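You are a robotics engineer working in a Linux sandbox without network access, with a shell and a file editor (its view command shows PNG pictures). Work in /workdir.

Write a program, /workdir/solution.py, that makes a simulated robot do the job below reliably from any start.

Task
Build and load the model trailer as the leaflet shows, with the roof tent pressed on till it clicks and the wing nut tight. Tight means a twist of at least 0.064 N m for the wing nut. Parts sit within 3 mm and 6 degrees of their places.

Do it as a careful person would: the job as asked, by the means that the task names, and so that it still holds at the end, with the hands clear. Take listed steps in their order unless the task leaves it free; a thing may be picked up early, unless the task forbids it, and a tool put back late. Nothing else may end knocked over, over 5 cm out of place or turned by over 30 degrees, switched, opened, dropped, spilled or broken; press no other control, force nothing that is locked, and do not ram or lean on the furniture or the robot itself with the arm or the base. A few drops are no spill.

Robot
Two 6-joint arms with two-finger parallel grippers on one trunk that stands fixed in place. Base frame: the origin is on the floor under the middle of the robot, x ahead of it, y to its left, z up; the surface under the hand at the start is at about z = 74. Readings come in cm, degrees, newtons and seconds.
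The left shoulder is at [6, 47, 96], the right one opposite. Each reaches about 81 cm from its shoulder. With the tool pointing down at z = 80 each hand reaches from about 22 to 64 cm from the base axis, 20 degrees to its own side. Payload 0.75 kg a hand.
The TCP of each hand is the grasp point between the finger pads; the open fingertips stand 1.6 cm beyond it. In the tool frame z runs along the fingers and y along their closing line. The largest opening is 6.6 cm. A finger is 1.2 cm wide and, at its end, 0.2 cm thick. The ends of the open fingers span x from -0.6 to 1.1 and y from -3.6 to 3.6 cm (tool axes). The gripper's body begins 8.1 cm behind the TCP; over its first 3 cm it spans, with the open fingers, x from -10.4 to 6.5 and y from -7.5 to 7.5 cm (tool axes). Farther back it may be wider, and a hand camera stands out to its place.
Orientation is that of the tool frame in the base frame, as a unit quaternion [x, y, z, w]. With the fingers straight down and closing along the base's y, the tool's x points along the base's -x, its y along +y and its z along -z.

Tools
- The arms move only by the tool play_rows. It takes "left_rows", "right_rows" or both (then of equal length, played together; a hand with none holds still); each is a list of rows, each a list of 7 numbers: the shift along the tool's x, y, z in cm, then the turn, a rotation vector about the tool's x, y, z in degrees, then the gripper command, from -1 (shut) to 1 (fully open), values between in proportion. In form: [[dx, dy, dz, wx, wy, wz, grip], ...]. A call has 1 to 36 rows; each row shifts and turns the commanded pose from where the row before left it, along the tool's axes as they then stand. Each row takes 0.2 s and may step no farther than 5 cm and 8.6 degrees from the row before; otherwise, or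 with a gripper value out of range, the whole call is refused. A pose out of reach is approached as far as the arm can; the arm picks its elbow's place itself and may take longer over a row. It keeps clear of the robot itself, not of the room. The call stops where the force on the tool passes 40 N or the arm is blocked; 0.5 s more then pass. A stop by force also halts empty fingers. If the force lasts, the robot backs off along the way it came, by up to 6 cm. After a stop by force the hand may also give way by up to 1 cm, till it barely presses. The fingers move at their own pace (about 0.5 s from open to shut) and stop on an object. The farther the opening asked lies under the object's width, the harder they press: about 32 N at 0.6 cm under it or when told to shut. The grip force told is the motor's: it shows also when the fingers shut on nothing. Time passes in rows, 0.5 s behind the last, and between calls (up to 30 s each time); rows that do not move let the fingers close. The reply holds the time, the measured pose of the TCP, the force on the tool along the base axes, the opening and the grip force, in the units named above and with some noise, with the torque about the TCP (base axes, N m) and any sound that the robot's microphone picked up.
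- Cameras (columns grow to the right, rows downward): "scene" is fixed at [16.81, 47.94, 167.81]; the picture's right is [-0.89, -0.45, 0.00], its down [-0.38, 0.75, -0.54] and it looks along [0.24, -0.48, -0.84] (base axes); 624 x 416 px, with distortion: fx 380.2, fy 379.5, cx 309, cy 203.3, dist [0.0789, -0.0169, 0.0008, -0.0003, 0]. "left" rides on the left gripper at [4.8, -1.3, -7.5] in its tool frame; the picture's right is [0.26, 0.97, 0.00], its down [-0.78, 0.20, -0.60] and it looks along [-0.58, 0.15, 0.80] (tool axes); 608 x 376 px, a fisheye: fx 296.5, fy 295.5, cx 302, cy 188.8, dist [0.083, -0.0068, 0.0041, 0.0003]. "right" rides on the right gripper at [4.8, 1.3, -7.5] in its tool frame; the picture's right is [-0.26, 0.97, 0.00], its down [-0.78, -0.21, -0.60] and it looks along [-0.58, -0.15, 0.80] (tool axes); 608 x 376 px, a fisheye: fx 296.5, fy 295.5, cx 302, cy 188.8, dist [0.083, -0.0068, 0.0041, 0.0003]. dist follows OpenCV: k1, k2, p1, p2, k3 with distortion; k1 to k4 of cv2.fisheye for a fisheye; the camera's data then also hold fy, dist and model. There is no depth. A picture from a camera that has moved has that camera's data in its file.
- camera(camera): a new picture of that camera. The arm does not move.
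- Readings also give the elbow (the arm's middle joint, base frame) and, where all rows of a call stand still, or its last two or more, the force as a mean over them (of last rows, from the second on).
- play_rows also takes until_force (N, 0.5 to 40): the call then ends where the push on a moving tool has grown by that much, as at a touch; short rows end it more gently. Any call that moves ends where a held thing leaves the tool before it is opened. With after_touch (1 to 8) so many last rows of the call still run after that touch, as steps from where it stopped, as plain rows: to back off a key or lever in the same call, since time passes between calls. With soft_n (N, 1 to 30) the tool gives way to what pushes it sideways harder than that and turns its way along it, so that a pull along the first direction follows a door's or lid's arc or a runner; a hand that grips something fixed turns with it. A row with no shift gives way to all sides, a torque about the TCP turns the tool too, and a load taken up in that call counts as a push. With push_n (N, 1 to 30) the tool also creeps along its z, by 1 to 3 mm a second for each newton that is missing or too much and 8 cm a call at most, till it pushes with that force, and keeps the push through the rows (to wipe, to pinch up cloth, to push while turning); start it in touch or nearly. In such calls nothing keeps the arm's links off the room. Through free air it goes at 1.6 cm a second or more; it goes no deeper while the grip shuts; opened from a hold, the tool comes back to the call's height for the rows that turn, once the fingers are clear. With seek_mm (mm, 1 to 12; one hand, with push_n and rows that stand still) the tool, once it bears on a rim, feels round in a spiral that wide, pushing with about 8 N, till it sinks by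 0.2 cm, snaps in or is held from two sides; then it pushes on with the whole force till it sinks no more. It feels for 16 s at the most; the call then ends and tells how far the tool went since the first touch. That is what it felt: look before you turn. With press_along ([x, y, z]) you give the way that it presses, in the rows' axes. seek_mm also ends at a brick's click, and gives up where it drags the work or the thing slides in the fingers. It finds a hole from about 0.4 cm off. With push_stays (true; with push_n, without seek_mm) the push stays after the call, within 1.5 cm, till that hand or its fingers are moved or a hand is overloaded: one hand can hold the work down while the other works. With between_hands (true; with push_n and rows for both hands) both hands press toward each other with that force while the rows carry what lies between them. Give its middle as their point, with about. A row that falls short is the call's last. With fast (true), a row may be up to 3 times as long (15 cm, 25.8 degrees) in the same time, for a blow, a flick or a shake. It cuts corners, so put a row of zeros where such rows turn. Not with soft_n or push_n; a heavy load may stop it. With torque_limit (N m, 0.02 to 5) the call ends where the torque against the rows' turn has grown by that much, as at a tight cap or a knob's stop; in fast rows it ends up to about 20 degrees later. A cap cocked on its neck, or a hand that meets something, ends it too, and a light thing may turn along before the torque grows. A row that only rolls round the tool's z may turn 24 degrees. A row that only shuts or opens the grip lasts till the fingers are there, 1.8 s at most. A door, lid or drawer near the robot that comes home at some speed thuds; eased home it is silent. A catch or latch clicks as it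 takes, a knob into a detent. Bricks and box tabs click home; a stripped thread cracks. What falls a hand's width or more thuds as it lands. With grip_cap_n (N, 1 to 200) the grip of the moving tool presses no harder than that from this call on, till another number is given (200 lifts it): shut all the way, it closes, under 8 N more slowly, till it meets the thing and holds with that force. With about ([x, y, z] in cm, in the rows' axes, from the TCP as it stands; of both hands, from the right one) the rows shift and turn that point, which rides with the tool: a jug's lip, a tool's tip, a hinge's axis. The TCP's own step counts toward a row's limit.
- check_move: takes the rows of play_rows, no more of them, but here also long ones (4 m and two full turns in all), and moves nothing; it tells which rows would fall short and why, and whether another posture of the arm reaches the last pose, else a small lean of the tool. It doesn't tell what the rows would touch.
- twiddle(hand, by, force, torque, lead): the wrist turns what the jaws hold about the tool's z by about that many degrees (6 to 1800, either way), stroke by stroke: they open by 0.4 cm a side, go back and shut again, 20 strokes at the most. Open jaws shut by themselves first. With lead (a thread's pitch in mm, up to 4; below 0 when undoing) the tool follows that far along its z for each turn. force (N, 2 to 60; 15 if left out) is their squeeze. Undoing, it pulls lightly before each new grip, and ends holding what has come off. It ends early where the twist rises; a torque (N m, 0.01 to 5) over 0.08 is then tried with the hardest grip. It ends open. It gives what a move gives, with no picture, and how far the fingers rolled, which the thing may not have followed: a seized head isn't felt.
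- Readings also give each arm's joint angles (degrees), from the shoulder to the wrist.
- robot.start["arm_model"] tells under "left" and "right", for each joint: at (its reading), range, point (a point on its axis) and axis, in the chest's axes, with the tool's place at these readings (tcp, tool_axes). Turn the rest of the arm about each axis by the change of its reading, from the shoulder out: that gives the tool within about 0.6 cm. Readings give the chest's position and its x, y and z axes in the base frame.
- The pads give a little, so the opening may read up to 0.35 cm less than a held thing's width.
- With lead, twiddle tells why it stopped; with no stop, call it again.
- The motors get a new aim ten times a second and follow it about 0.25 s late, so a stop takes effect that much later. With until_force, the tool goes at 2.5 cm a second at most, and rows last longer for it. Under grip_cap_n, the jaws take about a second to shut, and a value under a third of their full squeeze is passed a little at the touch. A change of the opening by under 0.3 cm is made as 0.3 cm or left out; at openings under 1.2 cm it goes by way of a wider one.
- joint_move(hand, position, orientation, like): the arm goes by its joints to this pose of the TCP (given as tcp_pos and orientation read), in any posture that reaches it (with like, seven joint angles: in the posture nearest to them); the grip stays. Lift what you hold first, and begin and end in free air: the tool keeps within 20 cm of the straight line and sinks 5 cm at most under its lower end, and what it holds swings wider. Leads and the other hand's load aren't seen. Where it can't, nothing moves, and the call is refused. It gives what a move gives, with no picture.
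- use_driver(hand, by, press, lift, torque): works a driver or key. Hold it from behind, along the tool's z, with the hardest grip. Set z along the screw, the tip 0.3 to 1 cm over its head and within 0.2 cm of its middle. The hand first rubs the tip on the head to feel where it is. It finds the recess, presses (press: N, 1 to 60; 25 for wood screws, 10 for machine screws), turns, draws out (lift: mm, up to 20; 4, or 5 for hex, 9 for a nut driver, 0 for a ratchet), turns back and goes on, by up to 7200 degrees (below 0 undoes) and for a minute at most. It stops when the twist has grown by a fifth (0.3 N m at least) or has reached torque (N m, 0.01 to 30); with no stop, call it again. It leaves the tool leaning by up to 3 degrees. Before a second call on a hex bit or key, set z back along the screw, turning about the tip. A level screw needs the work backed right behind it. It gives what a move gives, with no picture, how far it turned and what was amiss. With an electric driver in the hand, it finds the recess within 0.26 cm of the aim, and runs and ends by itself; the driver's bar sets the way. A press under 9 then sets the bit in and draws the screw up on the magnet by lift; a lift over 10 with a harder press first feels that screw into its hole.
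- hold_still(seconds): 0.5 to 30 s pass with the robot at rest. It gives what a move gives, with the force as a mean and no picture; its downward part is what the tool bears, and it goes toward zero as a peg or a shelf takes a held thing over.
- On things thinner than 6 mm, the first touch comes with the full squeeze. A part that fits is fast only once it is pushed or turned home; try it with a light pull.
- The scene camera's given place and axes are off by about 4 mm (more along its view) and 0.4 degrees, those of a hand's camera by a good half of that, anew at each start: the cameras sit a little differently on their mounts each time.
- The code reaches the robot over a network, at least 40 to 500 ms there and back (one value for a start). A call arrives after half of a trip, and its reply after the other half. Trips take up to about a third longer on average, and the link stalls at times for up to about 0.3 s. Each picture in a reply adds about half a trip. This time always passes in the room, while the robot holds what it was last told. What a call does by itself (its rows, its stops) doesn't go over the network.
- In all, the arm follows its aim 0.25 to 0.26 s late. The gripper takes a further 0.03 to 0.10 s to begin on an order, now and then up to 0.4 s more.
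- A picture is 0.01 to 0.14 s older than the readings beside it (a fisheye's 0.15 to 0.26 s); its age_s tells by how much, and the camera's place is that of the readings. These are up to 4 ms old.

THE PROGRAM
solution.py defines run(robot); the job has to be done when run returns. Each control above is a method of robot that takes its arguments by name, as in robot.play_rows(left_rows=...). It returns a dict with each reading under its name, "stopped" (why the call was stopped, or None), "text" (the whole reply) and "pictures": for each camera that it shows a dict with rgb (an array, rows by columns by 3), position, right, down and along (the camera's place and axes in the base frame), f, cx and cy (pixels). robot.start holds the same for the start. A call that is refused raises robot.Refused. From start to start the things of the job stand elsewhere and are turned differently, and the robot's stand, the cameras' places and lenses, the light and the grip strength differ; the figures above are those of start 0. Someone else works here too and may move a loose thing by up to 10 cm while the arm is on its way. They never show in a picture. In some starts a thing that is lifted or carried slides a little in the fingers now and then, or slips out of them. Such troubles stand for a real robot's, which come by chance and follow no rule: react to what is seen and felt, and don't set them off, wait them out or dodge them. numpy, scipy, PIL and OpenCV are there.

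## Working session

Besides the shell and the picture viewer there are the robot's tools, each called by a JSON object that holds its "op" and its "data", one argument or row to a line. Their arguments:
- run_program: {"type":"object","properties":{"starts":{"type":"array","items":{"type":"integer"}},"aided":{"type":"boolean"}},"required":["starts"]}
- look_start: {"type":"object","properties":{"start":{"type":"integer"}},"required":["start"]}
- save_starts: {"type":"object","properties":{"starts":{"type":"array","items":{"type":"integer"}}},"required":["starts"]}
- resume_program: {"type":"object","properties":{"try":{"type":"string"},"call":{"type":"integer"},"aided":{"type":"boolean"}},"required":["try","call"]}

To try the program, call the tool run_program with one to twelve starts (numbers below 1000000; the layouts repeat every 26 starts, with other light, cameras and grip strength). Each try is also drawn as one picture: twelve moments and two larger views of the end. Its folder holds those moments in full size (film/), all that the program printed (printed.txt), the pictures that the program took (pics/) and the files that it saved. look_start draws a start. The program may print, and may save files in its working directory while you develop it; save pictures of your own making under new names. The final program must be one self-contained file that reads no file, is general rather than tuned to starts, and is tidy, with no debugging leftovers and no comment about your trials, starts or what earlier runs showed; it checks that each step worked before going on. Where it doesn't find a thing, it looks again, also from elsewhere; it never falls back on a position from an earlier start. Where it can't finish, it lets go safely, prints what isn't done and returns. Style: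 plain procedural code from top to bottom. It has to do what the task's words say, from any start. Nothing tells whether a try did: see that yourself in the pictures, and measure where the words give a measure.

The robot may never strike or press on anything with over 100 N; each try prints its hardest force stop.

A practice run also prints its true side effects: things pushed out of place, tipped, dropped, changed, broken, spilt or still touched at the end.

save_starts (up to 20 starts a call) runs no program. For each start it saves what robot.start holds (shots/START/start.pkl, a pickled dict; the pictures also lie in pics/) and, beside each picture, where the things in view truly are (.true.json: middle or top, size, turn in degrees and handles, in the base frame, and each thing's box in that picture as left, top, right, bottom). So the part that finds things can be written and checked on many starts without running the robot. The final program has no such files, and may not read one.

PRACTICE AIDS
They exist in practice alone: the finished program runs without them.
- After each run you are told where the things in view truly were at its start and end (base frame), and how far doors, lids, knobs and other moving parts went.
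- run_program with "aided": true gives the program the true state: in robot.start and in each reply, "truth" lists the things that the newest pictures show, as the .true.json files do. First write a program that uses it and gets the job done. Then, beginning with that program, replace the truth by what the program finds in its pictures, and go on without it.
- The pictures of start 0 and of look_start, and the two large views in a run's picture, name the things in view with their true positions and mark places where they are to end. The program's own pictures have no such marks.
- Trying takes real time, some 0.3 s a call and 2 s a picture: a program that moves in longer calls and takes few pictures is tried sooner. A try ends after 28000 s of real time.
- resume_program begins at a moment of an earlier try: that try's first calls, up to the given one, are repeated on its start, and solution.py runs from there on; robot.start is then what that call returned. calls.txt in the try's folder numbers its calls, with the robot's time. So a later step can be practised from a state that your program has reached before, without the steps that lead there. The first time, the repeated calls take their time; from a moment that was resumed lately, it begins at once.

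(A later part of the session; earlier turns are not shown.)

```bash
cd /workdir; cat src/40_arms.py src/45_space.py
```

```text
# ---------------------------------------------------------------------------------------------
# The arms. Joint angles are true ones unless they are called "read": true = read + offsets.
# ---------------------------------------------------------------------------------------------
HANDS = ("left", "right")
SHOULDERS = {"left": np.array([6, 47, 96]), "right": np.array([6, -47, 96])}
UPPER_ARM, FOREARM, HAND_LENGTH, ELBOW_BEND = 30.585, 30.0, 19.97, 11.23
JOINT_LIMITS = np.array([(-110, -60, ELBOW_BEND + 14, -110, 12, -168), (110, 67, 160, 110, 120, 168)])
FRICTION_LAG = np.array([0.09, 0.7, 0.27, 0.1, 0.17, 0.1])
LEAST_STEP = np.array([0.04, 0.12, 0.1, 0.1, 0.1, 0.15])
WIDE_OPEN = 6.6


def other_hand(hand):
    return HANDS[hand == "left"]


def elbow_pose(hand, q):
    return frame(SHOULDERS[hand]) @ turn(2, q[0]) @ turn(1, q[1] + ELBOW_BEND) @ frame((0, 0, UPPER_ARM))


def arm_pose(hand, q):
    """The tool's frame at these joint angles."""
    wrist = elbow_pose(hand, q) @ turn(1, q[2] - ELBOW_BEND) @ frame((0, 0, FOREARM))
    return wrist @ turn(2, q[3]) @ turn(1, q[4]) @ turn(2, q[5]) @ frame((0, 0, HAND_LENGTH))


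def arm_joints(hand, poses):
    """Joint angles for one tool frame or many. Out of reach, the elbow comes out straight."""
    wrist = poses[..., :3, 3] - HAND_LENGTH * poses[..., :3, 2] - SHOULDERS[hand]
    waist = np.arctan2(wrist[..., 1], wrist[..., 0])
    bend = np.arccos(np.clip(((wrist**2).sum(-1) - UPPER_ARM**2 - FOREARM**2) / (2 * UPPER_ARM * FOREARM), -1, 1))
    upper = np.arctan2(np.hypot(wrist[..., 0], wrist[..., 1]), wrist[..., 2])
    upper -= np.arctan2(FOREARM * np.sin(bend), UPPER_ARM + FOREARM * np.cos(bend))
    c, s, down, out = np.cos(waist), np.sin(waist), np.cos(upper + bend), np.sin(upper + bend)
    forearm = np.stack([c * down, s * down, -out, -s, c, 0 * c, c * out, s * out, down], -1)
    m = forearm.reshape(*np.shape(c), 3, 3) @ poses[..., :3, :3]
    joints = [waist, upper, bend, np.arctan2(m[..., 1, 2], m[..., 0, 2]),
              np.arccos(np.clip(m[..., 2, 2], -1, 1)), np.arctan2(m[..., 2, 1], -m[..., 2, 0])]
    return np.degrees(np.stack(joints, -1)) + (0, -ELBOW_BEND, ELBOW_BEND, 0, 0, 0)


def strain(hand, poses):
    """How hard tool frames are for an arm: 0 well inside its ranges, infinite beyond them."""
    joints = arm_joints(hand, poses)
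    room = np.minimum(joints - JOINT_LIMITS[0], JOINT_LIMITS[1] - joints) / (10, 10, 30, 40, 20, 20)
    return np.where(room.min(-1) > 0.1, (np.clip(1 - room, 0, 1) ** 2).sum(-1), np.inf)


def read_joints(reply, hand):
    """The joint readings, sharpened by the finer reading of the TCP."""
    mirror = -1 if hand == "left" else 1
    joints = np.delete(reply[hand + "_joint angles"], 2) * (mirror, 1, 1, mirror, 1, mirror)
    here = arm_pose(hand, joints)[:3, 3]
    rates = np.array([arm_pose(hand, joints + step)[:3, 3] - here for step in 0.01 * np.eye(6)]) / 0.01
    return joints + rates @ np.linalg.solve(rates.T @ rates + 0.02 * np.eye(3), reply[hand + "_tcp_pos"] - here)


def new_arm(reply, hand):
    """sense is the way that each joint last ran; bias is where it rests from its target, friction aside."""
    read = read_joints(reply, hand)
    return {"read": read, "aim": arm_pose(hand, read), "offsets": np.zeros(6), "sense": np.ones(6),
            "bias": np.array([0, 0.4, 0, 0, 0, 0]), "opening": WIDE_OPEN, "width": reply[hand + "_gripper_width"],
            "load": None, "parked": False, "posts": []}


def tool_pose(job, hand):
    arm = job["arms"][hand]
    return arm_pose(hand, arm["read"] + arm["offsets"])


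def note_reply(job, reply):
    job["reply"] = reply
    job["snaps"] += "snap" in reply["text"] or "click" in reply["text"]
    for hand, arm in job["arms"].items():
        arm["read"], arm["width"] = read_joints(reply, hand), reply[hand + "_gripper_width"]
        if reply["stopped"]:
            arm["aim"] = arm_pose(hand, arm["read"])
    return not reply["stopped"]


def play(job, hand, aims, **options):
    """Plays rows through these commanded frames. False if a call was stopped."""
    arm, rows, last = job["arms"][hand], [], job["arms"][hand]["aim"]
    grip = float(np.clip(2 * arm["opening"] / WIDE_OPEN - 1, -1, 1))
    for aim in aims:
        distance, angle = gap(last, aim)
        for left in range(int(max(distance / 4.9, angle / 8.5)) + 1, 0, -1):
            step = to_twist(inverse(last) @ aim) / left
            last = last @ from_twist(step)
            rows.append(([*map(float, step), grip], last))
    for first in range(0, len(rows), 36):
        batch = rows[first:first + 36]
        arm["aim"] = batch[-1][1]
        reply = job["robot"].play_rows(**{hand + "_rows": [row for row, _ in batch]}, **options)
        if not note_reply(job, reply):
            return False
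        if "out of reach" in reply["text"]:
            arm["aim"] = arm_pose(hand, arm["read"])
            return False
    return True


def follow(job, hand, path, free=True, **options):
    """Moves through a list of joint angles. Each target leads its joint by as much as friction holds
    that joint back; a move through free air also measures the joints' bias anew."""
    arm = job["arms"][hand]
    at, target, moved, targets = arm["read"], arm_joints(hand, arm["aim"]), np.zeros(6, bool), []
    for joints in path:
        step = joints - arm["offsets"] - at
        going = (np.abs(step) > LEAST_STEP) | (moved & (step * arm["sense"] > 0))
        turned = going & (step * arm["sense"] < 0)
        arm["sense"] = np.where(turned, -arm["sense"], arm["sense"])
        lead = arm["sense"] * FRICTION_LAG - arm["bias"]
        if turned.any() and not targets:
            targets.append(np.where(turned, at + lead, target))
        at, moved = np.where(going, at + step, at), moved | going
        target = np.where(going, at + lead, target)
        targets.append(target)
    done = play(job, hand, [arm_pose(hand, joints) for joints in targets + targets[-1:]], **options)
    if done and free:
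        arm["bias"] = arm["bias"] + moved * 0.65 * np.clip(arm["read"] - at, -1.5, 1.5)
    return done


def line_path(hand, start, goal, step=2.0):
    """Joint angles along the straight way between two tool frames."""
    distance, angle = gap(start, goal)
    count = int(max(distance / step, angle / (2 * step))) + 1
    return list(arm_joints(hand, np.array([blend(start, goal, (k + 1) / count) for k in range(count)])))


def swing_path(hand, start, goal):
    """Joint angles that change evenly between two sets of them, gently at both ends."""
    marks = [arm_pose(hand, start + (goal - start) * share) for share in np.linspace(0, 1, 7)]
    distance, angle = 6 * np.max([gap(a, b) for a, b in zip(marks, marks[1:])], axis=0)
    count = int(max(distance / 4.2, angle / 8)) + 1
    shares = np.r_[0.35, 1:count, count - 0.35, count] / count if count > 1 else (0.5, 1)
    return [start + (goal - start) * share for share in shares]


def glide(job, hand, pose, step=2.0, **options):
    return follow(job, hand, line_path(hand, tool_pose(job, hand), pose, step), **options)


def settle(job, hand, pose, tolerance=0.08, tries=3):
    """Brings the tool to rest at a pose in free air."""
    for _ in range(tries):
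        distance, angle = gap(tool_pose(job, hand), pose)
        if distance < tolerance and angle < 7 * tolerance:
            break
        if not glide(job, hand, pose, 1.0):
            return False
    return True


def set_opening(job, hand, opening, **options):
    job["arms"][hand]["opening"] = opening
    return play(job, hand, [job["arms"][hand]["aim"]] * 2, **options)


# ---------------------------------------------------------------------------------------------
# Free space: a map of how high things stand, against which the hand and its load are checked.
# ---------------------------------------------------------------------------------------------
CELL, MAP_CORNER, MAP_SIZE = 0.1, np.array([10, -75]), (900, 1500)
MARGINS = (0.1, 0.3, 0.6, 1.2, 2.0)
TRUNK = [block(10, 17.5, -75, 75, 70, 85)] + [block(10, 19.3, s * 39, s * 57, 70, 88) for s in SIDES]


def skin(solids, spacing):
    """Points spread over the surfaces of convex solids."""
    points = []
    for corners in solids:
        for a, b, c in corners[ConvexHull(corners).simplices]:
            n = int(max(np.linalg.norm([b - a, c - a, c - b], axis=1)) / spacing * 1.5) + 1
            i, j = np.nonzero(np.add.outer(np.arange(n + 1), np.arange(n + 1)) <= n)
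            points.append(a + np.outer(i, b - a) / n + np.outer(j, c - a) / n)
    points = np.concatenate([*solids, *points])
    return points[np.unique(np.round(points / spacing), axis=0, return_index=True)[1]]


def gripper_model():
    """The fingers and the housing as shapes, and surface points of a finger and of the gripper's body."""
    finger = finger_solids(1)
    tip, root = skin([np.concatenate(finger)], 0.25), skin(finger, 0.6)
    body = [block(-2.2, 2.2, -7.5, 7.5, -10.2, -7.0), block(3.6, 6.5, -3.6, 3.6, -11, -6.8),
            block(-10.4, 6.5, -3.2, 3.2, -15, -9.6), block(-3.5, 3.5, -3.5, 3.5, -24, -9.6)]
    return {"fingers": {side: make_shape(finger_solids(side)) for side in SIDES}, "housing": make_shape(body, spacing=5),
            "finger": np.vstack([tip[tip[:, 2] > -2], root[root[:, 2] < -2]]), "body": skin(body, 1.2)}


def height_map(job, without=(), bottoms=(0, np.inf)):
    """For each of the margins, the height of the things when they are grown by that margin.
    Only solids count whose bottoms lie between the given heights."""
    heights = np.full(MAP_SIZE, job["board"]["pose"][2, 3] - BOARD_THICK, np.float32)
    solids = [carry(thing["pose"], solid) for thing in job["things"] for solid in thing["shape"]["solids"]
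              if thing["pose"] is not None and thing["name"] not in without]
    solids = [solid for solid in TRUNK + solids if bottoms[0] < solid[:, 2].min() < bottoms[1]]
    for solid in sorted(solids, key=lambda solid: solid[:, 2].max()):
        cells = np.round((solid[:, 1::-1] - MAP_CORNER[::-1]) / CELL).astype(np.int32)
        cv2.fillConvexPoly(heights, cv2.convexHull(cells), float(solid[:, 2].max()))
    grown, kernels = [], [cv2.getStructuringElement(kind, (3, 3)) for kind in (cv2.MORPH_CROSS, cv2.MORPH_RECT)]
    for step in range(1, round(MARGINS[-1] / CELL) + 1):
        heights = cv2.dilate(heights, kernels[step % 2])
        if round(step * CELL, 2) in MARGINS:
            grown.append(heights + step * CELL)
    return grown


def headroom(heights, points):
    """How far the lowest of the points lies above a height map."""
    cells = np.clip(np.round((points[:, :2] - MAP_CORNER) / CELL).astype(int), 0, np.array(MAP_SIZE) - 1)
    return (points[:, 2] - heights[cells[:, 0], cells[:, 1]]).min()


def finger_points(job, *openings):
    finger = job["gripper"]["finger"]
    return np.vstack([(finger + (0, opening / 2, 0)) * (1, side, 1) for side in SIDES for opening in openings])


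def clearance(job, space, pose, fingers):
    """0 if the hand at this pose would touch something, up to 3 with ample room."""
    fingers, body = carry(pose, fingers), carry(pose, job["gripper"]["body"])
    level = 0
    while level < 3 and headroom(space[level], fingers) > 0 and headroom(space[level + 2], body) > 0:
        level += 1
    return level


def limb_points(job, hand, joints):
    """Points on an arm from its elbow to its fingertips."""
    tool = arm_pose(hand, joints)
    forearm = np.linspace(backed(tool, HAND_LENGTH)[:3, 3], elbow_pose(hand, joints)[:3, 3], 8)
    gripper = np.vstack([job["gripper"]["body"][::3], finger_points(job, WIDE_OPEN)[::9]])
    return np.vstack([carry(tool, gripper), *(forearm[:, None] + 5 * unit(slab(1, 1, -1, 1)))])


def within_reach(hand, pose):
    """The pose, drawn level toward the shoulder as far as the arm needs it."""
    wrist = pose[:3, 3] - HAND_LENGTH * pose[:3, 2] - SHOULDERS[hand]
    allowed = np.sqrt(max(59.5**2 - wrist[2] ** 2, 1)) / np.hypot(wrist[0], wrist[1])
    return frame((*wrist[:2] * min(0, allowed - 1), 0)) @ pose


def travel_path(job, hand, goal):
    """Joint angles of the lowest way to a pose that keeps well above everything: up, across, down."""
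    arm, start = job["arms"][hand], tool_pose(job, hand)
    load = arm["load"]
    heights = height_map(job, [load["name"]] if load else [])[-1]
    points = [finger_points(job, arm["width"], arm["opening"])[::5], job["gripper"]["body"][::2]]
    points = np.vstack(points + ([carry(arm["hold"], load["skin"])] if load else []))
    ends = []
    for pose in (start, goal):
        rise = max(0.0, -headroom(heights, carry(pose, points)) + 0.3)
        ends.append(within_reach(hand, raised(pose, rise)) if rise else pose)
    for level in min(end[2, 3] for end in ends) + np.arange(0, 30, 2.0):
        up, over = (within_reach(hand, raised(end, level - end[2, 3])) if level > end[2, 3] else end for end in ends)
        across = swing_path(hand, arm_joints(hand, up), arm_joints(hand, over))
        if all(headroom(heights, carry(arm_pose(hand, joints), points)) > -0.3 for joints in across):
            break
    corners = [(start, ends[0]), (ends[0], up), None, (over, ends[1]), (ends[1], goal)]
    return [joints for pair in corners if pair is None or gap(*pair)[0] > 0.05
            for joints in (line_path(hand, *pair) if pair else across)]


def travel(job, hand, goal):
    """Takes a hand to a pose, after the other one has made way."""
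    if not job["arms"][other_hand(hand)]["parked"]:
        park(job, other_hand(hand))
    job["arms"][hand]["parked"] = False
    return follow(job, hand, travel_path(job, hand, goal))


def pointing(yaw, lean=0.0, toward=0.0):
    """The tool pointing down, then leaning toward a bearing. At yaw 0 its camera faces away from the robot."""
    return turn(2, toward) @ turn(1, -lean) @ turn(2, yaw - toward) @ turn(1, 180)


def park(job, hand):
    side = 1 if hand == "left" else -1
    job["arms"][hand]["parked"] = True
    return follow(job, hand, travel_path(job, hand, frame((32, 42 * side, 100)) @ pointing(0)))
```

```bash
cd /workdir; cat src/50_sight.py; sed -n 1,140p src/55_find.py
```

```text
# ---------------------------------------------------------------------------------------------
# Looking: pictures from the hands, and the errors of the cameras and joints.
# ---------------------------------------------------------------------------------------------


def camera_frame(picture):
    axes = np.array([picture["right"], picture["down"], picture["along"]]).T
    return frame(picture["position"], Rotation.from_matrix(axes).as_matrix())


def seen_from(pose, origin, doubt):
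    """A doubt given in the frame origin, as a doubt in the frame pose."""
    m = adjoint(inverse(pose) @ origin)
    return m @ doubt @ m.T


def measure_mount(job, hand, picture):
    """Where the camera truly sits on the tool, from how the open fingers show in its picture."""
    arm = job["arms"][hand]
    told = inverse(arm_pose(hand, arm["read"])) @ camera_frame(picture)
    marks = [(line + (0, side * arm["width"] / 2, 0), normal) for side in SIDES for line, normal in finger_model(side)[1]]
    screens = [block(0, 0.1, 0, 0.1, -30, -29)]
    doubt = seen_from(np.eye(4), told, spread(0.17, 0.17, 0.3, 0.17, 0.17, 0.17))
    fit = fit_pose(make_view(picture, told), make_shape([], marks, screens, 0.1), np.eye(4), doubt)
    return inverse(fit["pose"]) @ told if fit["match"] > 0.5 else told


def finger_blockers(job, tool, width, margin):
    return [(job["gripper"]["fingers"][side], tool @ frame((0, side * width / 2, 0)), margin) for side in SIDES]


def holder_blockers(job, hand):
    tool = tool_pose(job, hand)
    return [(job["gripper"]["housing"], tool, 0), *finger_blockers(job, tool, job["arms"][hand]["width"], 0.3)]


def aim_view(job, view):
    """Sets a hand view's camera and fingers by the present calibration."""
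    arm = job["arms"][view["by"]]
    view["tool"] = arm_pose(view["by"], view["read"] + arm["offsets"])
    view["camera"] = view["tool"] @ arm["mount"]
    view["hand"] = finger_blockers(job, view["tool"], view["width"], 0.1)
    return view


def take_view(job, hand):
    arm = job["arms"][hand]
    picture = job["robot"].camera(camera=hand)["pictures"][hand]
    view = aim_view(job, {**make_view(picture, None), "by": hand, "read": arm["read"], "width": arm["width"]})
    view["hand"] += holder_blockers(job, other_hand(hand)) if job["arms"][other_hand(hand)]["load"] else []
    return view


def look_pose(job, hand, point, distance, yaw, lean=0.0, toward=0.0, lowest=0.0):
    """An easy pose near the wished one from which the point shows between the fingertips, or None."""
    mount = job["arms"][hand]["mount"]
    ahead = mount[:3, 3] + unit((-0.38, -0.08 * mount[1, 3], 1)) * distance
    wish = pointing(yaw, lean, toward)
    turns = np.array([pointing(yaw + more, tilt, bearing) for more in (0, -30, 30, -60, 60)
                      for tilt in range(0, 56, 5) for bearing in range(0, 360, 30)])
    poses = frame(point) @ turns @ frame(-ahead)
    change = np.arccos(np.clip((np.einsum("nij,ij->n", turns, wish) - 2) / 2, -1, 1))
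    costs = np.where(poses[:, 2, 3] > lowest, strain(hand, poses) + 2 * change, np.inf)
    space, fingers = height_map(job), finger_points(job, WIDE_OPEN)
    for k in np.argsort(costs)[:60]:
        if costs[k] < np.inf and clearance(job, space, raised(poses[k], -2), fingers) == 3:
            return poses[k]
    return None


def find_board(picture, height):
    """The board's rough pose, from where the scene picture shows wood with plain table round it."""
    cell, corner = 0.5, np.array([0, -80])
    x, y = np.meshgrid(corner[0] + cell * np.arange(220), corner[1] + cell * np.arange(320), indexing="ij")
    local = carry(inverse(camera_frame(picture)), np.stack([x, y, np.full(x.shape, height)], -1))
    ground = cv2.remap(picture["rgb"], to_pixels(picture, local).astype(np.float32), None, cv2.INTER_LINEAR) + 4.0
    warmth, light = np.log(ground[..., 0] / ground[..., 2]), ground.max(2)
    lit = light > 0.45 * np.percentile(light, 95)
    table, wood = np.percentile(warmth[lit], (20, 95))
    evidence = (np.clip((2 * warmth - table - wood) / (0.5 * (wood - table)), -1, 1) * lit).astype(np.float32)
    best = (-np.inf, None)
    u, v = np.meshgrid(*[cell * np.arange(-100, 101)] * 2, indexing="ij")
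    for yaw in np.arange(-40, 40.1, 2):
        c, s = np.cos(np.radians(yaw)), np.sin(np.radians(yaw))
        beyond = np.maximum(np.abs(c * u + s * v) - BOARD_HALF[0], np.abs(c * v - s * u) - BOARD_HALF[1])
        pattern = np.select([beyond < -3, beyond < 0, beyond < 3], [0.3, 1, -1], 0).astype(np.float32)
        scores = cv2.filter2D(evidence, -1, pattern, borderType=cv2.BORDER_CONSTANT)
        at = np.unravel_index(scores.argmax(), scores.shape)
        if scores[at] > best[0]:
            best = (scores[at], flat(x[at], y[at], height, yaw))
    return best[1]


def calibrate(job, sightings):
    """Finds the joint offsets and the poses of the board and trailer that agree best with all sightings."""
    def poses_of(values):
        return {"board": flat(*values[12:16]), "trailer": flat(*values[16:18], values[14] + DECK_HEIGHT, values[18])}

    def misfit(values):
        poses, out = poses_of(values), [values[:12] / np.tile((1, 1, 1, 3, 3, 3), 2), (values[12:] - first[12:]) / 10]
        for view, name, seen, weight in sightings:
            offsets = values[6:12] if view["by"] == "right" else values[:6]
            camera = arm_pose(view["by"], view["read"] + offsets) @ job["arms"][view["by"]]["mount"]
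            miss = weight @ to_twist(inverse(camera @ seen) @ poses[name])
            out.append(miss / (1 + miss @ miss / 40) ** 0.25)
        return np.concatenate([*out, [(values[14] - TABLE_HEIGHT - BOARD_THICK) / 0.3]])

    board, trailer = job["board"]["pose"], job["trailer"]["pose"]
    first = np.r_[(*(job["arms"][hand]["offsets"] for hand in HANDS),
                   board[:3, 3], yaw_of(board), trailer[:2, 3], yaw_of(trailer))]
    values = least_squares(misfit, first, max_nfev=12).x
    job["arms"]["left"]["offsets"], job["arms"]["right"]["offsets"] = values[:6], values[6:12]
    for name, pose in poses_of(values).items():
        job[name]["pose"] = pose


def wrist_doubt(view, pose, shift, angle):
    """The doubt about a thing's pose that comes from the arm which holds the camera."""
    return seen_from(pose, view["tool"] @ frame((0, 0, -HAND_LENGTH / 2)), spread(*[shift] * 3, *[angle] * 3))


def sighting(view, name, fit):
    """A thing's pose as the camera saw it, with the weight that this deserves."""
    noise = np.linalg.inv(fit["info"] / 6 + 1e-4 * np.eye(6)) + wrist_doubt(view, fit["pose"], 0.07, 0.12)
    return view, name, inverse(view["camera"]) @ fit["pose"], np.linalg.cholesky(np.linalg.inv(noise)).T


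def blockers(job, *without):
    """The known things that may hide something."""
    return [(thing["shape"], thing["pose"], 0.1) for thing in job["things"]
            if thing["pose"] is not None and not any(thing is other for other in without)]


# ---------------------------------------------------------------------------------------------
# Finding things.
# ---------------------------------------------------------------------------------------------
FOUND, SURELY_FOUND, GRID = 0.4, 0.7, 0.3
ROUND = ("bottle", "wheel")
GREY, GREEN = ((0, 0), (0.05, -0.12)), ((-0.04, -0.25), (-0.02, -0.6))
TINTS = {  # the palest and the fullest look of each part's colour, as log(red / green) and log(blue / green)
    "tank": ((-0.2, 0.17), (-0.65, 0.48)), "can": ((0.35, -0.04), (1.2, -0.2)), "chest": ((0.18, -0.7), (0.32, -1.8)),
    "bottle": ((0.42, -0.65), (0.75, -1.35)), "mudguard": GREEN, "side": GREEN, "end": GREEN,
    "cooler": ((0, 0), (0.08, -0.17)), "wheel": GREY, "rack": GREY, "hoop": ((0, 0), (0.2, -0.35)),
    "tent": ((0.08, -0.25), (0.25, -0.7)), "nut": ((0.12, -0.4), (0.5, -1.2))}
LIGHTNESS = {"cooler": (0.15, 9), "wheel": (-9, -0.8), "rack": (-9, -0.8), "nut": (-1.1, 9)}
ON_SIDE, ON_END, UPSIDE_DOWN = turn(0, 90), turn(1, 90), turn(0, 180)
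OTHER_RESTS = {"tank": (ON_SIDE, ON_END), "cooler": (ON_SIDE, ON_END, UPSIDE_DOWN), "chest": (ON_SIDE, ON_END),
               "can": (ON_SIDE, ON_END), "bottle": (ON_SIDE,), "mudguard": (ON_SIDE, UPSIDE_DOWN), "side": (ON_SIDE,),
               "end": (ON_SIDE,), "hoop": (ON_SIDE,), "rack": (), "wheel": (ON_SIDE,), "tent": (ON_SIDE, UPSIDE_DOWN),
               "nut": (ON_SIDE, UPSIDE_DOWN)}


def colours_of(view):
    """For each pixel log(red / green), log(blue / green), and its lightness against the usual one."""
    if "colours" not in view:
        logs = np.log(cv2.blur(view["lens"]["rgb"], (3, 3)) + np.float32(6))
        usual = np.percentile(logs[::4, ::4, 1], 70)
        view["colours"] = np.dstack([logs[..., ::2] - logs[..., 1:2], logs[..., 1] - usual]).astype(np.float32)
    return view["colours"]


def suits(colours, kind):
    """How well colours suit a kind of part, washed out by glare or not."""
    chroma, (pale, full) = colours[..., :2], np.array(TINTS[kind], np.float32)
    share = np.clip((chroma - pale) @ (full - pale) / ((full - pale) @ (full - pale)), 0, 1)
    tint = np.exp(-((chroma - pale - share[..., None] * (full - pale)) ** 2).sum(-1) / (2 * 0.08**2))
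    if kind == "nut":
        tint = np.maximum(tint, np.clip(8 * colours[..., 2] - 1.5, 0, 1))
    dark, light = LIGHTNESS.get(kind, (-9, 9))
    return tint * np.clip(1 - 3.5 * np.maximum(dark - colours[..., 2], colours[..., 2] - light), 0.1, 1)


def surface_pixels(view, thing, pose, others):
    """Pixels that the thing would fill."""
    points = thing["skin"][np.random.default_rng(0).permutation(len(thing["skin"]))[:60]]
    points = carry(pose, 0.9 * points + 0.1 * points.mean(0))
    pixels = to_pixels(view["lens"], carry(inverse(view["camera"]), points))
    return pixels[in_picture(view, pixels) & ~hidden(points, view["camera"][:3, 3], [*view["hand"], *others])]


def rough_poses(view, thing, guesses, radius, keep, others=()):
    """Slides each guess over the table, up to radius each way, and gives those that best meet the picture."""
    found, tint = [], suits(colours_of(view), thing["kind"]) if thing["kind"] in TINTS else None
    for guess in guesses:
        index = visible_edges(view, thing["shape"], guess, others)
        if len(index) < 12:
            continue
        index = index[np.random.default_rng(0).permutation(len(index))[:200]]
        pixels, normals, weights, motion = project_edges(view, thing["shape"], guess, index)
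        motion = motion[:, :, :3] @ guess[:2, :3].T
        width = np.clip(np.ptp(pixels, axis=0).max() / 24, 1.2, 3)
        steps = np.arange(-radius, radius + 1e-6, max(radius / 14, 0.85 * width / np.abs(motion).max((1, 2)).mean()))
        shifts = np.stack(np.meshgrid(steps, steps), -1).reshape(-1, 2)
        scores = nearness(view, pixels, normals, motion, shifts, width) @ weights / (weights.sum() + 3)
        if tint is not None:
            at = (surface_pixels(view, thing, guess, others) + (shifts @ motion.mean(0).T)[:, None]).astype(int)
            scores *= 0.2 + tint.take(at[..., 1] * tint.shape[1] + at[..., 0], mode="clip").sum(1) / (at.shape[1] + 1)
        found.append((scores.max(), frame((*shifts[scores.argmax()], 0)) @ guess))
    best = []
    for score, pose in sorted(found, key=lambda entry: -entry[0]):
        if len(best) < keep and all(np.dot(gap(pose, other), (1, 0.07)) > 1 for _, other in best):
            best.append((score, pose))
    return best


def on_trailer(job):
    return [thing for thing in job["things"] if thing["seat"] is not None]


def move_trailer(job, pose):
    for thing in on_trailer(job):
        thing["pose"] = pose @ thing["seat"]


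def loaded_trailer(job):
    return joined([(thing["shape"], thing["seat"]) for thing in on_trailer(job)])


def find_large(view, shape, middle, reach, others):
    """The best fit of a large level shape within reach of a pose, or None."""
    steps = np.arange(-reach, reach + 1, 5)
    guesses = [frame((x, y, 0)) @ middle @ turn(2, yaw) for x in steps for y in steps for yaw in (-6, -2, 2, 6)]
    fits = [fit_pose(view, shape, pose, wrist_doubt(view, pose, 0.6, 2.5) + spread(1, 1, 0.1, 0.1, 0.1, 3), others)
            for _, pose in rough_poses(view, {"kind": None, "shape": shape}, guesses, 3.5, 3, others)]
    trace("  large", [(round(fit["match"], 2), round(fit["count"])) for fit in fits])
    fits = [fit for fit in fits if fit["match"] > 0.55 and fit["count"] > 150]
    return max(fits, key=lambda fit: fit["match"], default=None)


def ground_height(job, points):
    """The height of the board or table under each point."""
    board = job["board"]["pose"]
    on_board = (np.abs(carry(inverse(board), points)[..., :2]) < BOARD_HALF).all(-1)
    return board[2, 3] - BOARD_THICK * ~on_board


def rested(job, thing, pose):
    """The pose, raised or lowered until the thing touches the board or table."""
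    points = carry(pose, thing["skin"])
    return raised(pose, (ground_height(job, points) - points[:, 2]).max())


def laid_on(heights, thing, pose):
    """The pose, raised or lowered until the thing touches a height map."""
    return raised(pose, -headroom(heights, carry(pose, thing["skin"])) - MARGINS[0])


def tipped(heights, thing, pose):
    """The pose in which a thing comes to lie on a height map when it is let go in this one."""
    middle, random = thing["skin"].mean(0), np.random.default_rng(0)
    arms = np.linalg.norm(np.cross(np.eye(3)[:, None], thing["skin"] - middle), axis=2).max(1)
    for _ in range(10):
        turns = [np.eye(4)] + [from_twist(np.r_[0, 0, 0, random.normal(size=3) * 6 / arms * (np.abs(pose[2, :3]) < 0.8)])
                               for _ in range(40)]
        pose = min((laid_on(heights, thing, pose @ frame(middle) @ turned @ frame(-middle)) for turned in turns),
                   key=lambda pose: carry(pose, middle)[2])
    return pose


def rest_guesses(job, thing, spot, rest):
    """Ways in which a thing may lie at a spot on one of its sides, also leaning on the board's edge."""
    middle, size = thing["skin"].mean(0), np.ptp(thing["skin"], axis=0).max()
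    board = job["board"]["pose"]
    local = carry(inverse(board), (*spot, 0))[:2]
    beyond = np.abs(local) - BOARD_HALF
    outward = yaw_of(board) + (90 * np.sign(local[1]) if beyond[1] > beyond[0] else 180 * (local[0] < 0))
    tilts = (0, min(18, 70 / size)) if -1.5 < beyond.max() < size / 2 + 1.5 else (0,)
    upright = rest[2, 2] > 0.9
    span = 1 if upright and thing["kind"] in ROUND else 180 if abs(rest[2, 2]) > 0.9 and thing["kind"] != "rack" else 360
    return [rested(job, thing, flat(*spot, 0, outward) @ turn(1, tilt) @ turn(2, yaw) @ rest @ frame(-middle))
            for tilt in tilts for yaw in np.arange(0, span, np.clip(90 / size, 6, 20))]
```

```bash
cd /workdir; grep -l "REFOUND" runs/0[12]*/trace.txt; grep -h "REFOUND" runs/0[12]*/trace.txt | head; cat dev/st.py dev/x_drop.py dev/tail.py
```

```text
runs/024_start119/trace.txt
[1051] REFOUND TRAILER [-0.14  1.18  0.1   1.4   0.1  10.82]
from lib import *
def job_at(run,call=10**9):
    """job at the last checkpoint <= call, with later sightings"""
    d,L=load_log(run)
    n=max(k for k in (int(p.split('_')[-1][:-4]) for p in _g.glob(d+'/ck_*.pkl')) if k<=call)
    kept=pickle.load(open(f'{d}/ck_{n}.pkl','rb'))
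    global measure_mount
    import lib
    old=lib.measure_mount;lib.measure_mount=lambda *a:None
    class R: start=L[0][2]
    job=lib.new_job(R);lib.measure_mount=old
    poses=kept.pop('poses');job.update(kept)
    for p in job['lenses'].values(): p['rgb']=np.zeros((376,608,3),np.uint8)
    for a in job['arms'].values(): a.setdefault('posts',[])
    for t in job['things']: t['pose'],t['seat']=poses[t['name']]
    if call>n and _o.path.exists(d+'/fits.pkl'):
        with open(d+'/fits.pkl','rb') as f:
            while True:
                try: fit=pickle.load(f)
                except EOFError: break
                if n<fit['call']<=call:
                    for t in job['things']: t['pose'],t['seat']=fit['things'][t['name']]
    return job
import glob as _g, os as _o
def thing(job,name): return next(t for t in job['things'] if t['name']==name)
def top(job,out='/workdir/v/a.png',extra=()):
    h=height_map(job)[0];im=cv2.applyColorMap(np.clip((h-73.5)*22,0,255).astype(np.uint8),cv2.COLORMAP_TURBO)
    for pts,c in extra:
        for p in pts: cv2.circle(im,tuple(np.round((p[1::-1]-MAP_CORNER[::-1])/CELL).astype(int)),1,c,-1)
    im=im[50:750,150:1350][::-1,::-1].copy()
    if out: cv2.imwrite(out,im)
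    return im


# ---- development harness (not part of the final program) ----
import pickle as _pickle, time as _time, traceback as _traceback
np.set_printoptions(suppress=True, linewidth=220, precision=2)
_state = {"calls": 0, "t0": _time.time(), "robot": 0.0}


_trace_file = open("trace.txt", "a")


def trace(*items):
    print(f"[{_state['calls']}]", *(f"{x:.2f}" if isinstance(x, (float, np.floating)) else x for x in items), flush=True, file=_trace_file)


def _slim(reply):
    out = dict(reply)
    out["pictures"] = {k: {a: b for a, b in p.items() if a != "rgb"} for k, p in (reply.get("pictures") or {}).items()}
    return out


class _Log:
    def __init__(self, robot):
        self.robot, self.start, self.Refused = robot, robot.start, robot.Refused
        self.file = open("log.pkl", "wb")
        _pickle.dump(("start", {}, _slim(robot.start)), self.file)

    def __getattr__(self, name):
        def call(**arguments):
            t = _time.time()
            reply = getattr(self.robot, name)(**arguments)
            _state["robot"] += _time.time() - t
            _state["calls"] += 1
            _pickle.dump((name, arguments, {**_slim(reply), "real": _time.time() - t}), self.file)
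            self.file.flush()
            if reply["stopped"] or "out of reach" in reply["text"] or "ound" in reply["text"].replace("round", ""):
                trace("NOTE", name, [line for line in reply["text"].split("\n") if not line.startswith(("left", "right", "chest", "time"))])
            return reply
        return call


def shown(view, shape, fit, label):
    with open("fits.pkl", "ab") as f:
        _pickle.dump({"call": _state["calls"], "label": label, "by": view["by"], "camera": view["camera"], "tool": view["tool"], "width": view["width"],
                      "pose": fit["pose"], "match": fit["match"], "count": fit["count"],
                      "things": {t["name"]: (t["pose"], t["seat"]) for t in _state["job"]["things"]}}, f)


_new_job = new_job


def new_job(robot):
    _state["job"] = _new_job(robot)
    return _state["job"]


def checkpoint(job, label):
    kept = {k: v for k, v in job.items() if k not in ("robot", "gripper", "things", "board", "trailer", "reply", "lenses")}
    kept["arms"] = {h: {**a, "load": a["load"] and a["load"]["name"]} for h, a in job["arms"].items()}
    kept["poses"] = {t["name"]: (t["pose"], t["seat"]) for t in job["things"]}
    kept["label"] = label
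    with open(f"ck_{_state['calls']}.pkl", "wb") as f:
        _pickle.dump(kept, f)
    trace("CHECKPOINT", label, "time", job["reply"]["time"], "real", _time.time() - _state["t0"])


_run = run


def run(robot):
    print("began", _time.strftime("%H:%M:%S"))
    try:
        _run(_Log(robot))
    except Exception:
        print(_traceback.format_exc()[-400:]); trace(_traceback.format_exc())
    print("ended", _time.strftime("%H:%M:%S"), "calls", _state["calls"], "real", round(_time.time() - _state["t0"]), "in robot", round(_state["robot"]), "cpu", round(_time.process_time()))


def resumed(robot, run, call):
    """the job as it stood after this call of an earlier try"""
    import glob
    d = "/workdir/runs/" + run
    log = []
    with open(d + "/log.pkl", "rb") as f:
        while True:
            try: log.append(_pickle.load(f))
            except EOFError: break
    n = max(k for k in (int(p.split("_")[-1][:-4]) for p in glob.glob(d + "/ck_*.pkl")) if k <= call)
    kept = _pickle.load(open(f"{d}/ck_{n}.pkl", "rb"))
    global measure_mount
    measure_mount, start = lambda *a: None, robot.start
    robot.start = {**log[0][2]}
    job = new_job(robot)
    robot.start = start
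    for p in job["lenses"].values():
        p["rgb"] = np.zeros((376, 608, 3), np.uint8)
    poses = kept.pop("poses")
    job.update(kept)
    for t in job["things"]:
        t["pose"], t["seat"] = poses[t["name"]]
    for a in job["arms"].values():
        a["load"] = a["load"] and next(t for t in job["things"] if t["name"] == a["load"])
    for name, k, reply in log[1:call + 1]:
        if name != "camera":
            job["reply"] = reply
    for name, k, reply in log[n + 1:call + 1]:
        if name != "camera":
            for h in HANDS:
                for row in k.get(h + "_rows", []):
                    job["arms"][h]["aim"] = job["arms"][h]["aim"] @ from_twist(np.array(row[:6]))
                    job["arms"][h]["opening"] = 3.3 * (row[6] + 1)
            note_reply(job, reply)
    if call > n:
        with open(d + "/fits.pkl", "rb") as f:
            while True:
                try: fit = _pickle.load(f)
                except EOFError: break
                if n < fit["call"] <= call:
                    for t in job["things"]:
                        t["pose"], t["seat"] = fit["things"][t["name"]]
                        if fit["label"] == "load " + t["name"]:
                            job["arms"][fit["by"]].update(load=t, hold=inverse(fit["tool"]) @ fit["pose"], held=fit["width"], parked=False)
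                    job["arms"][fit["by"]]["parked"] = False
    return jobcat: dev/x_drop.py: No such file or directory
```

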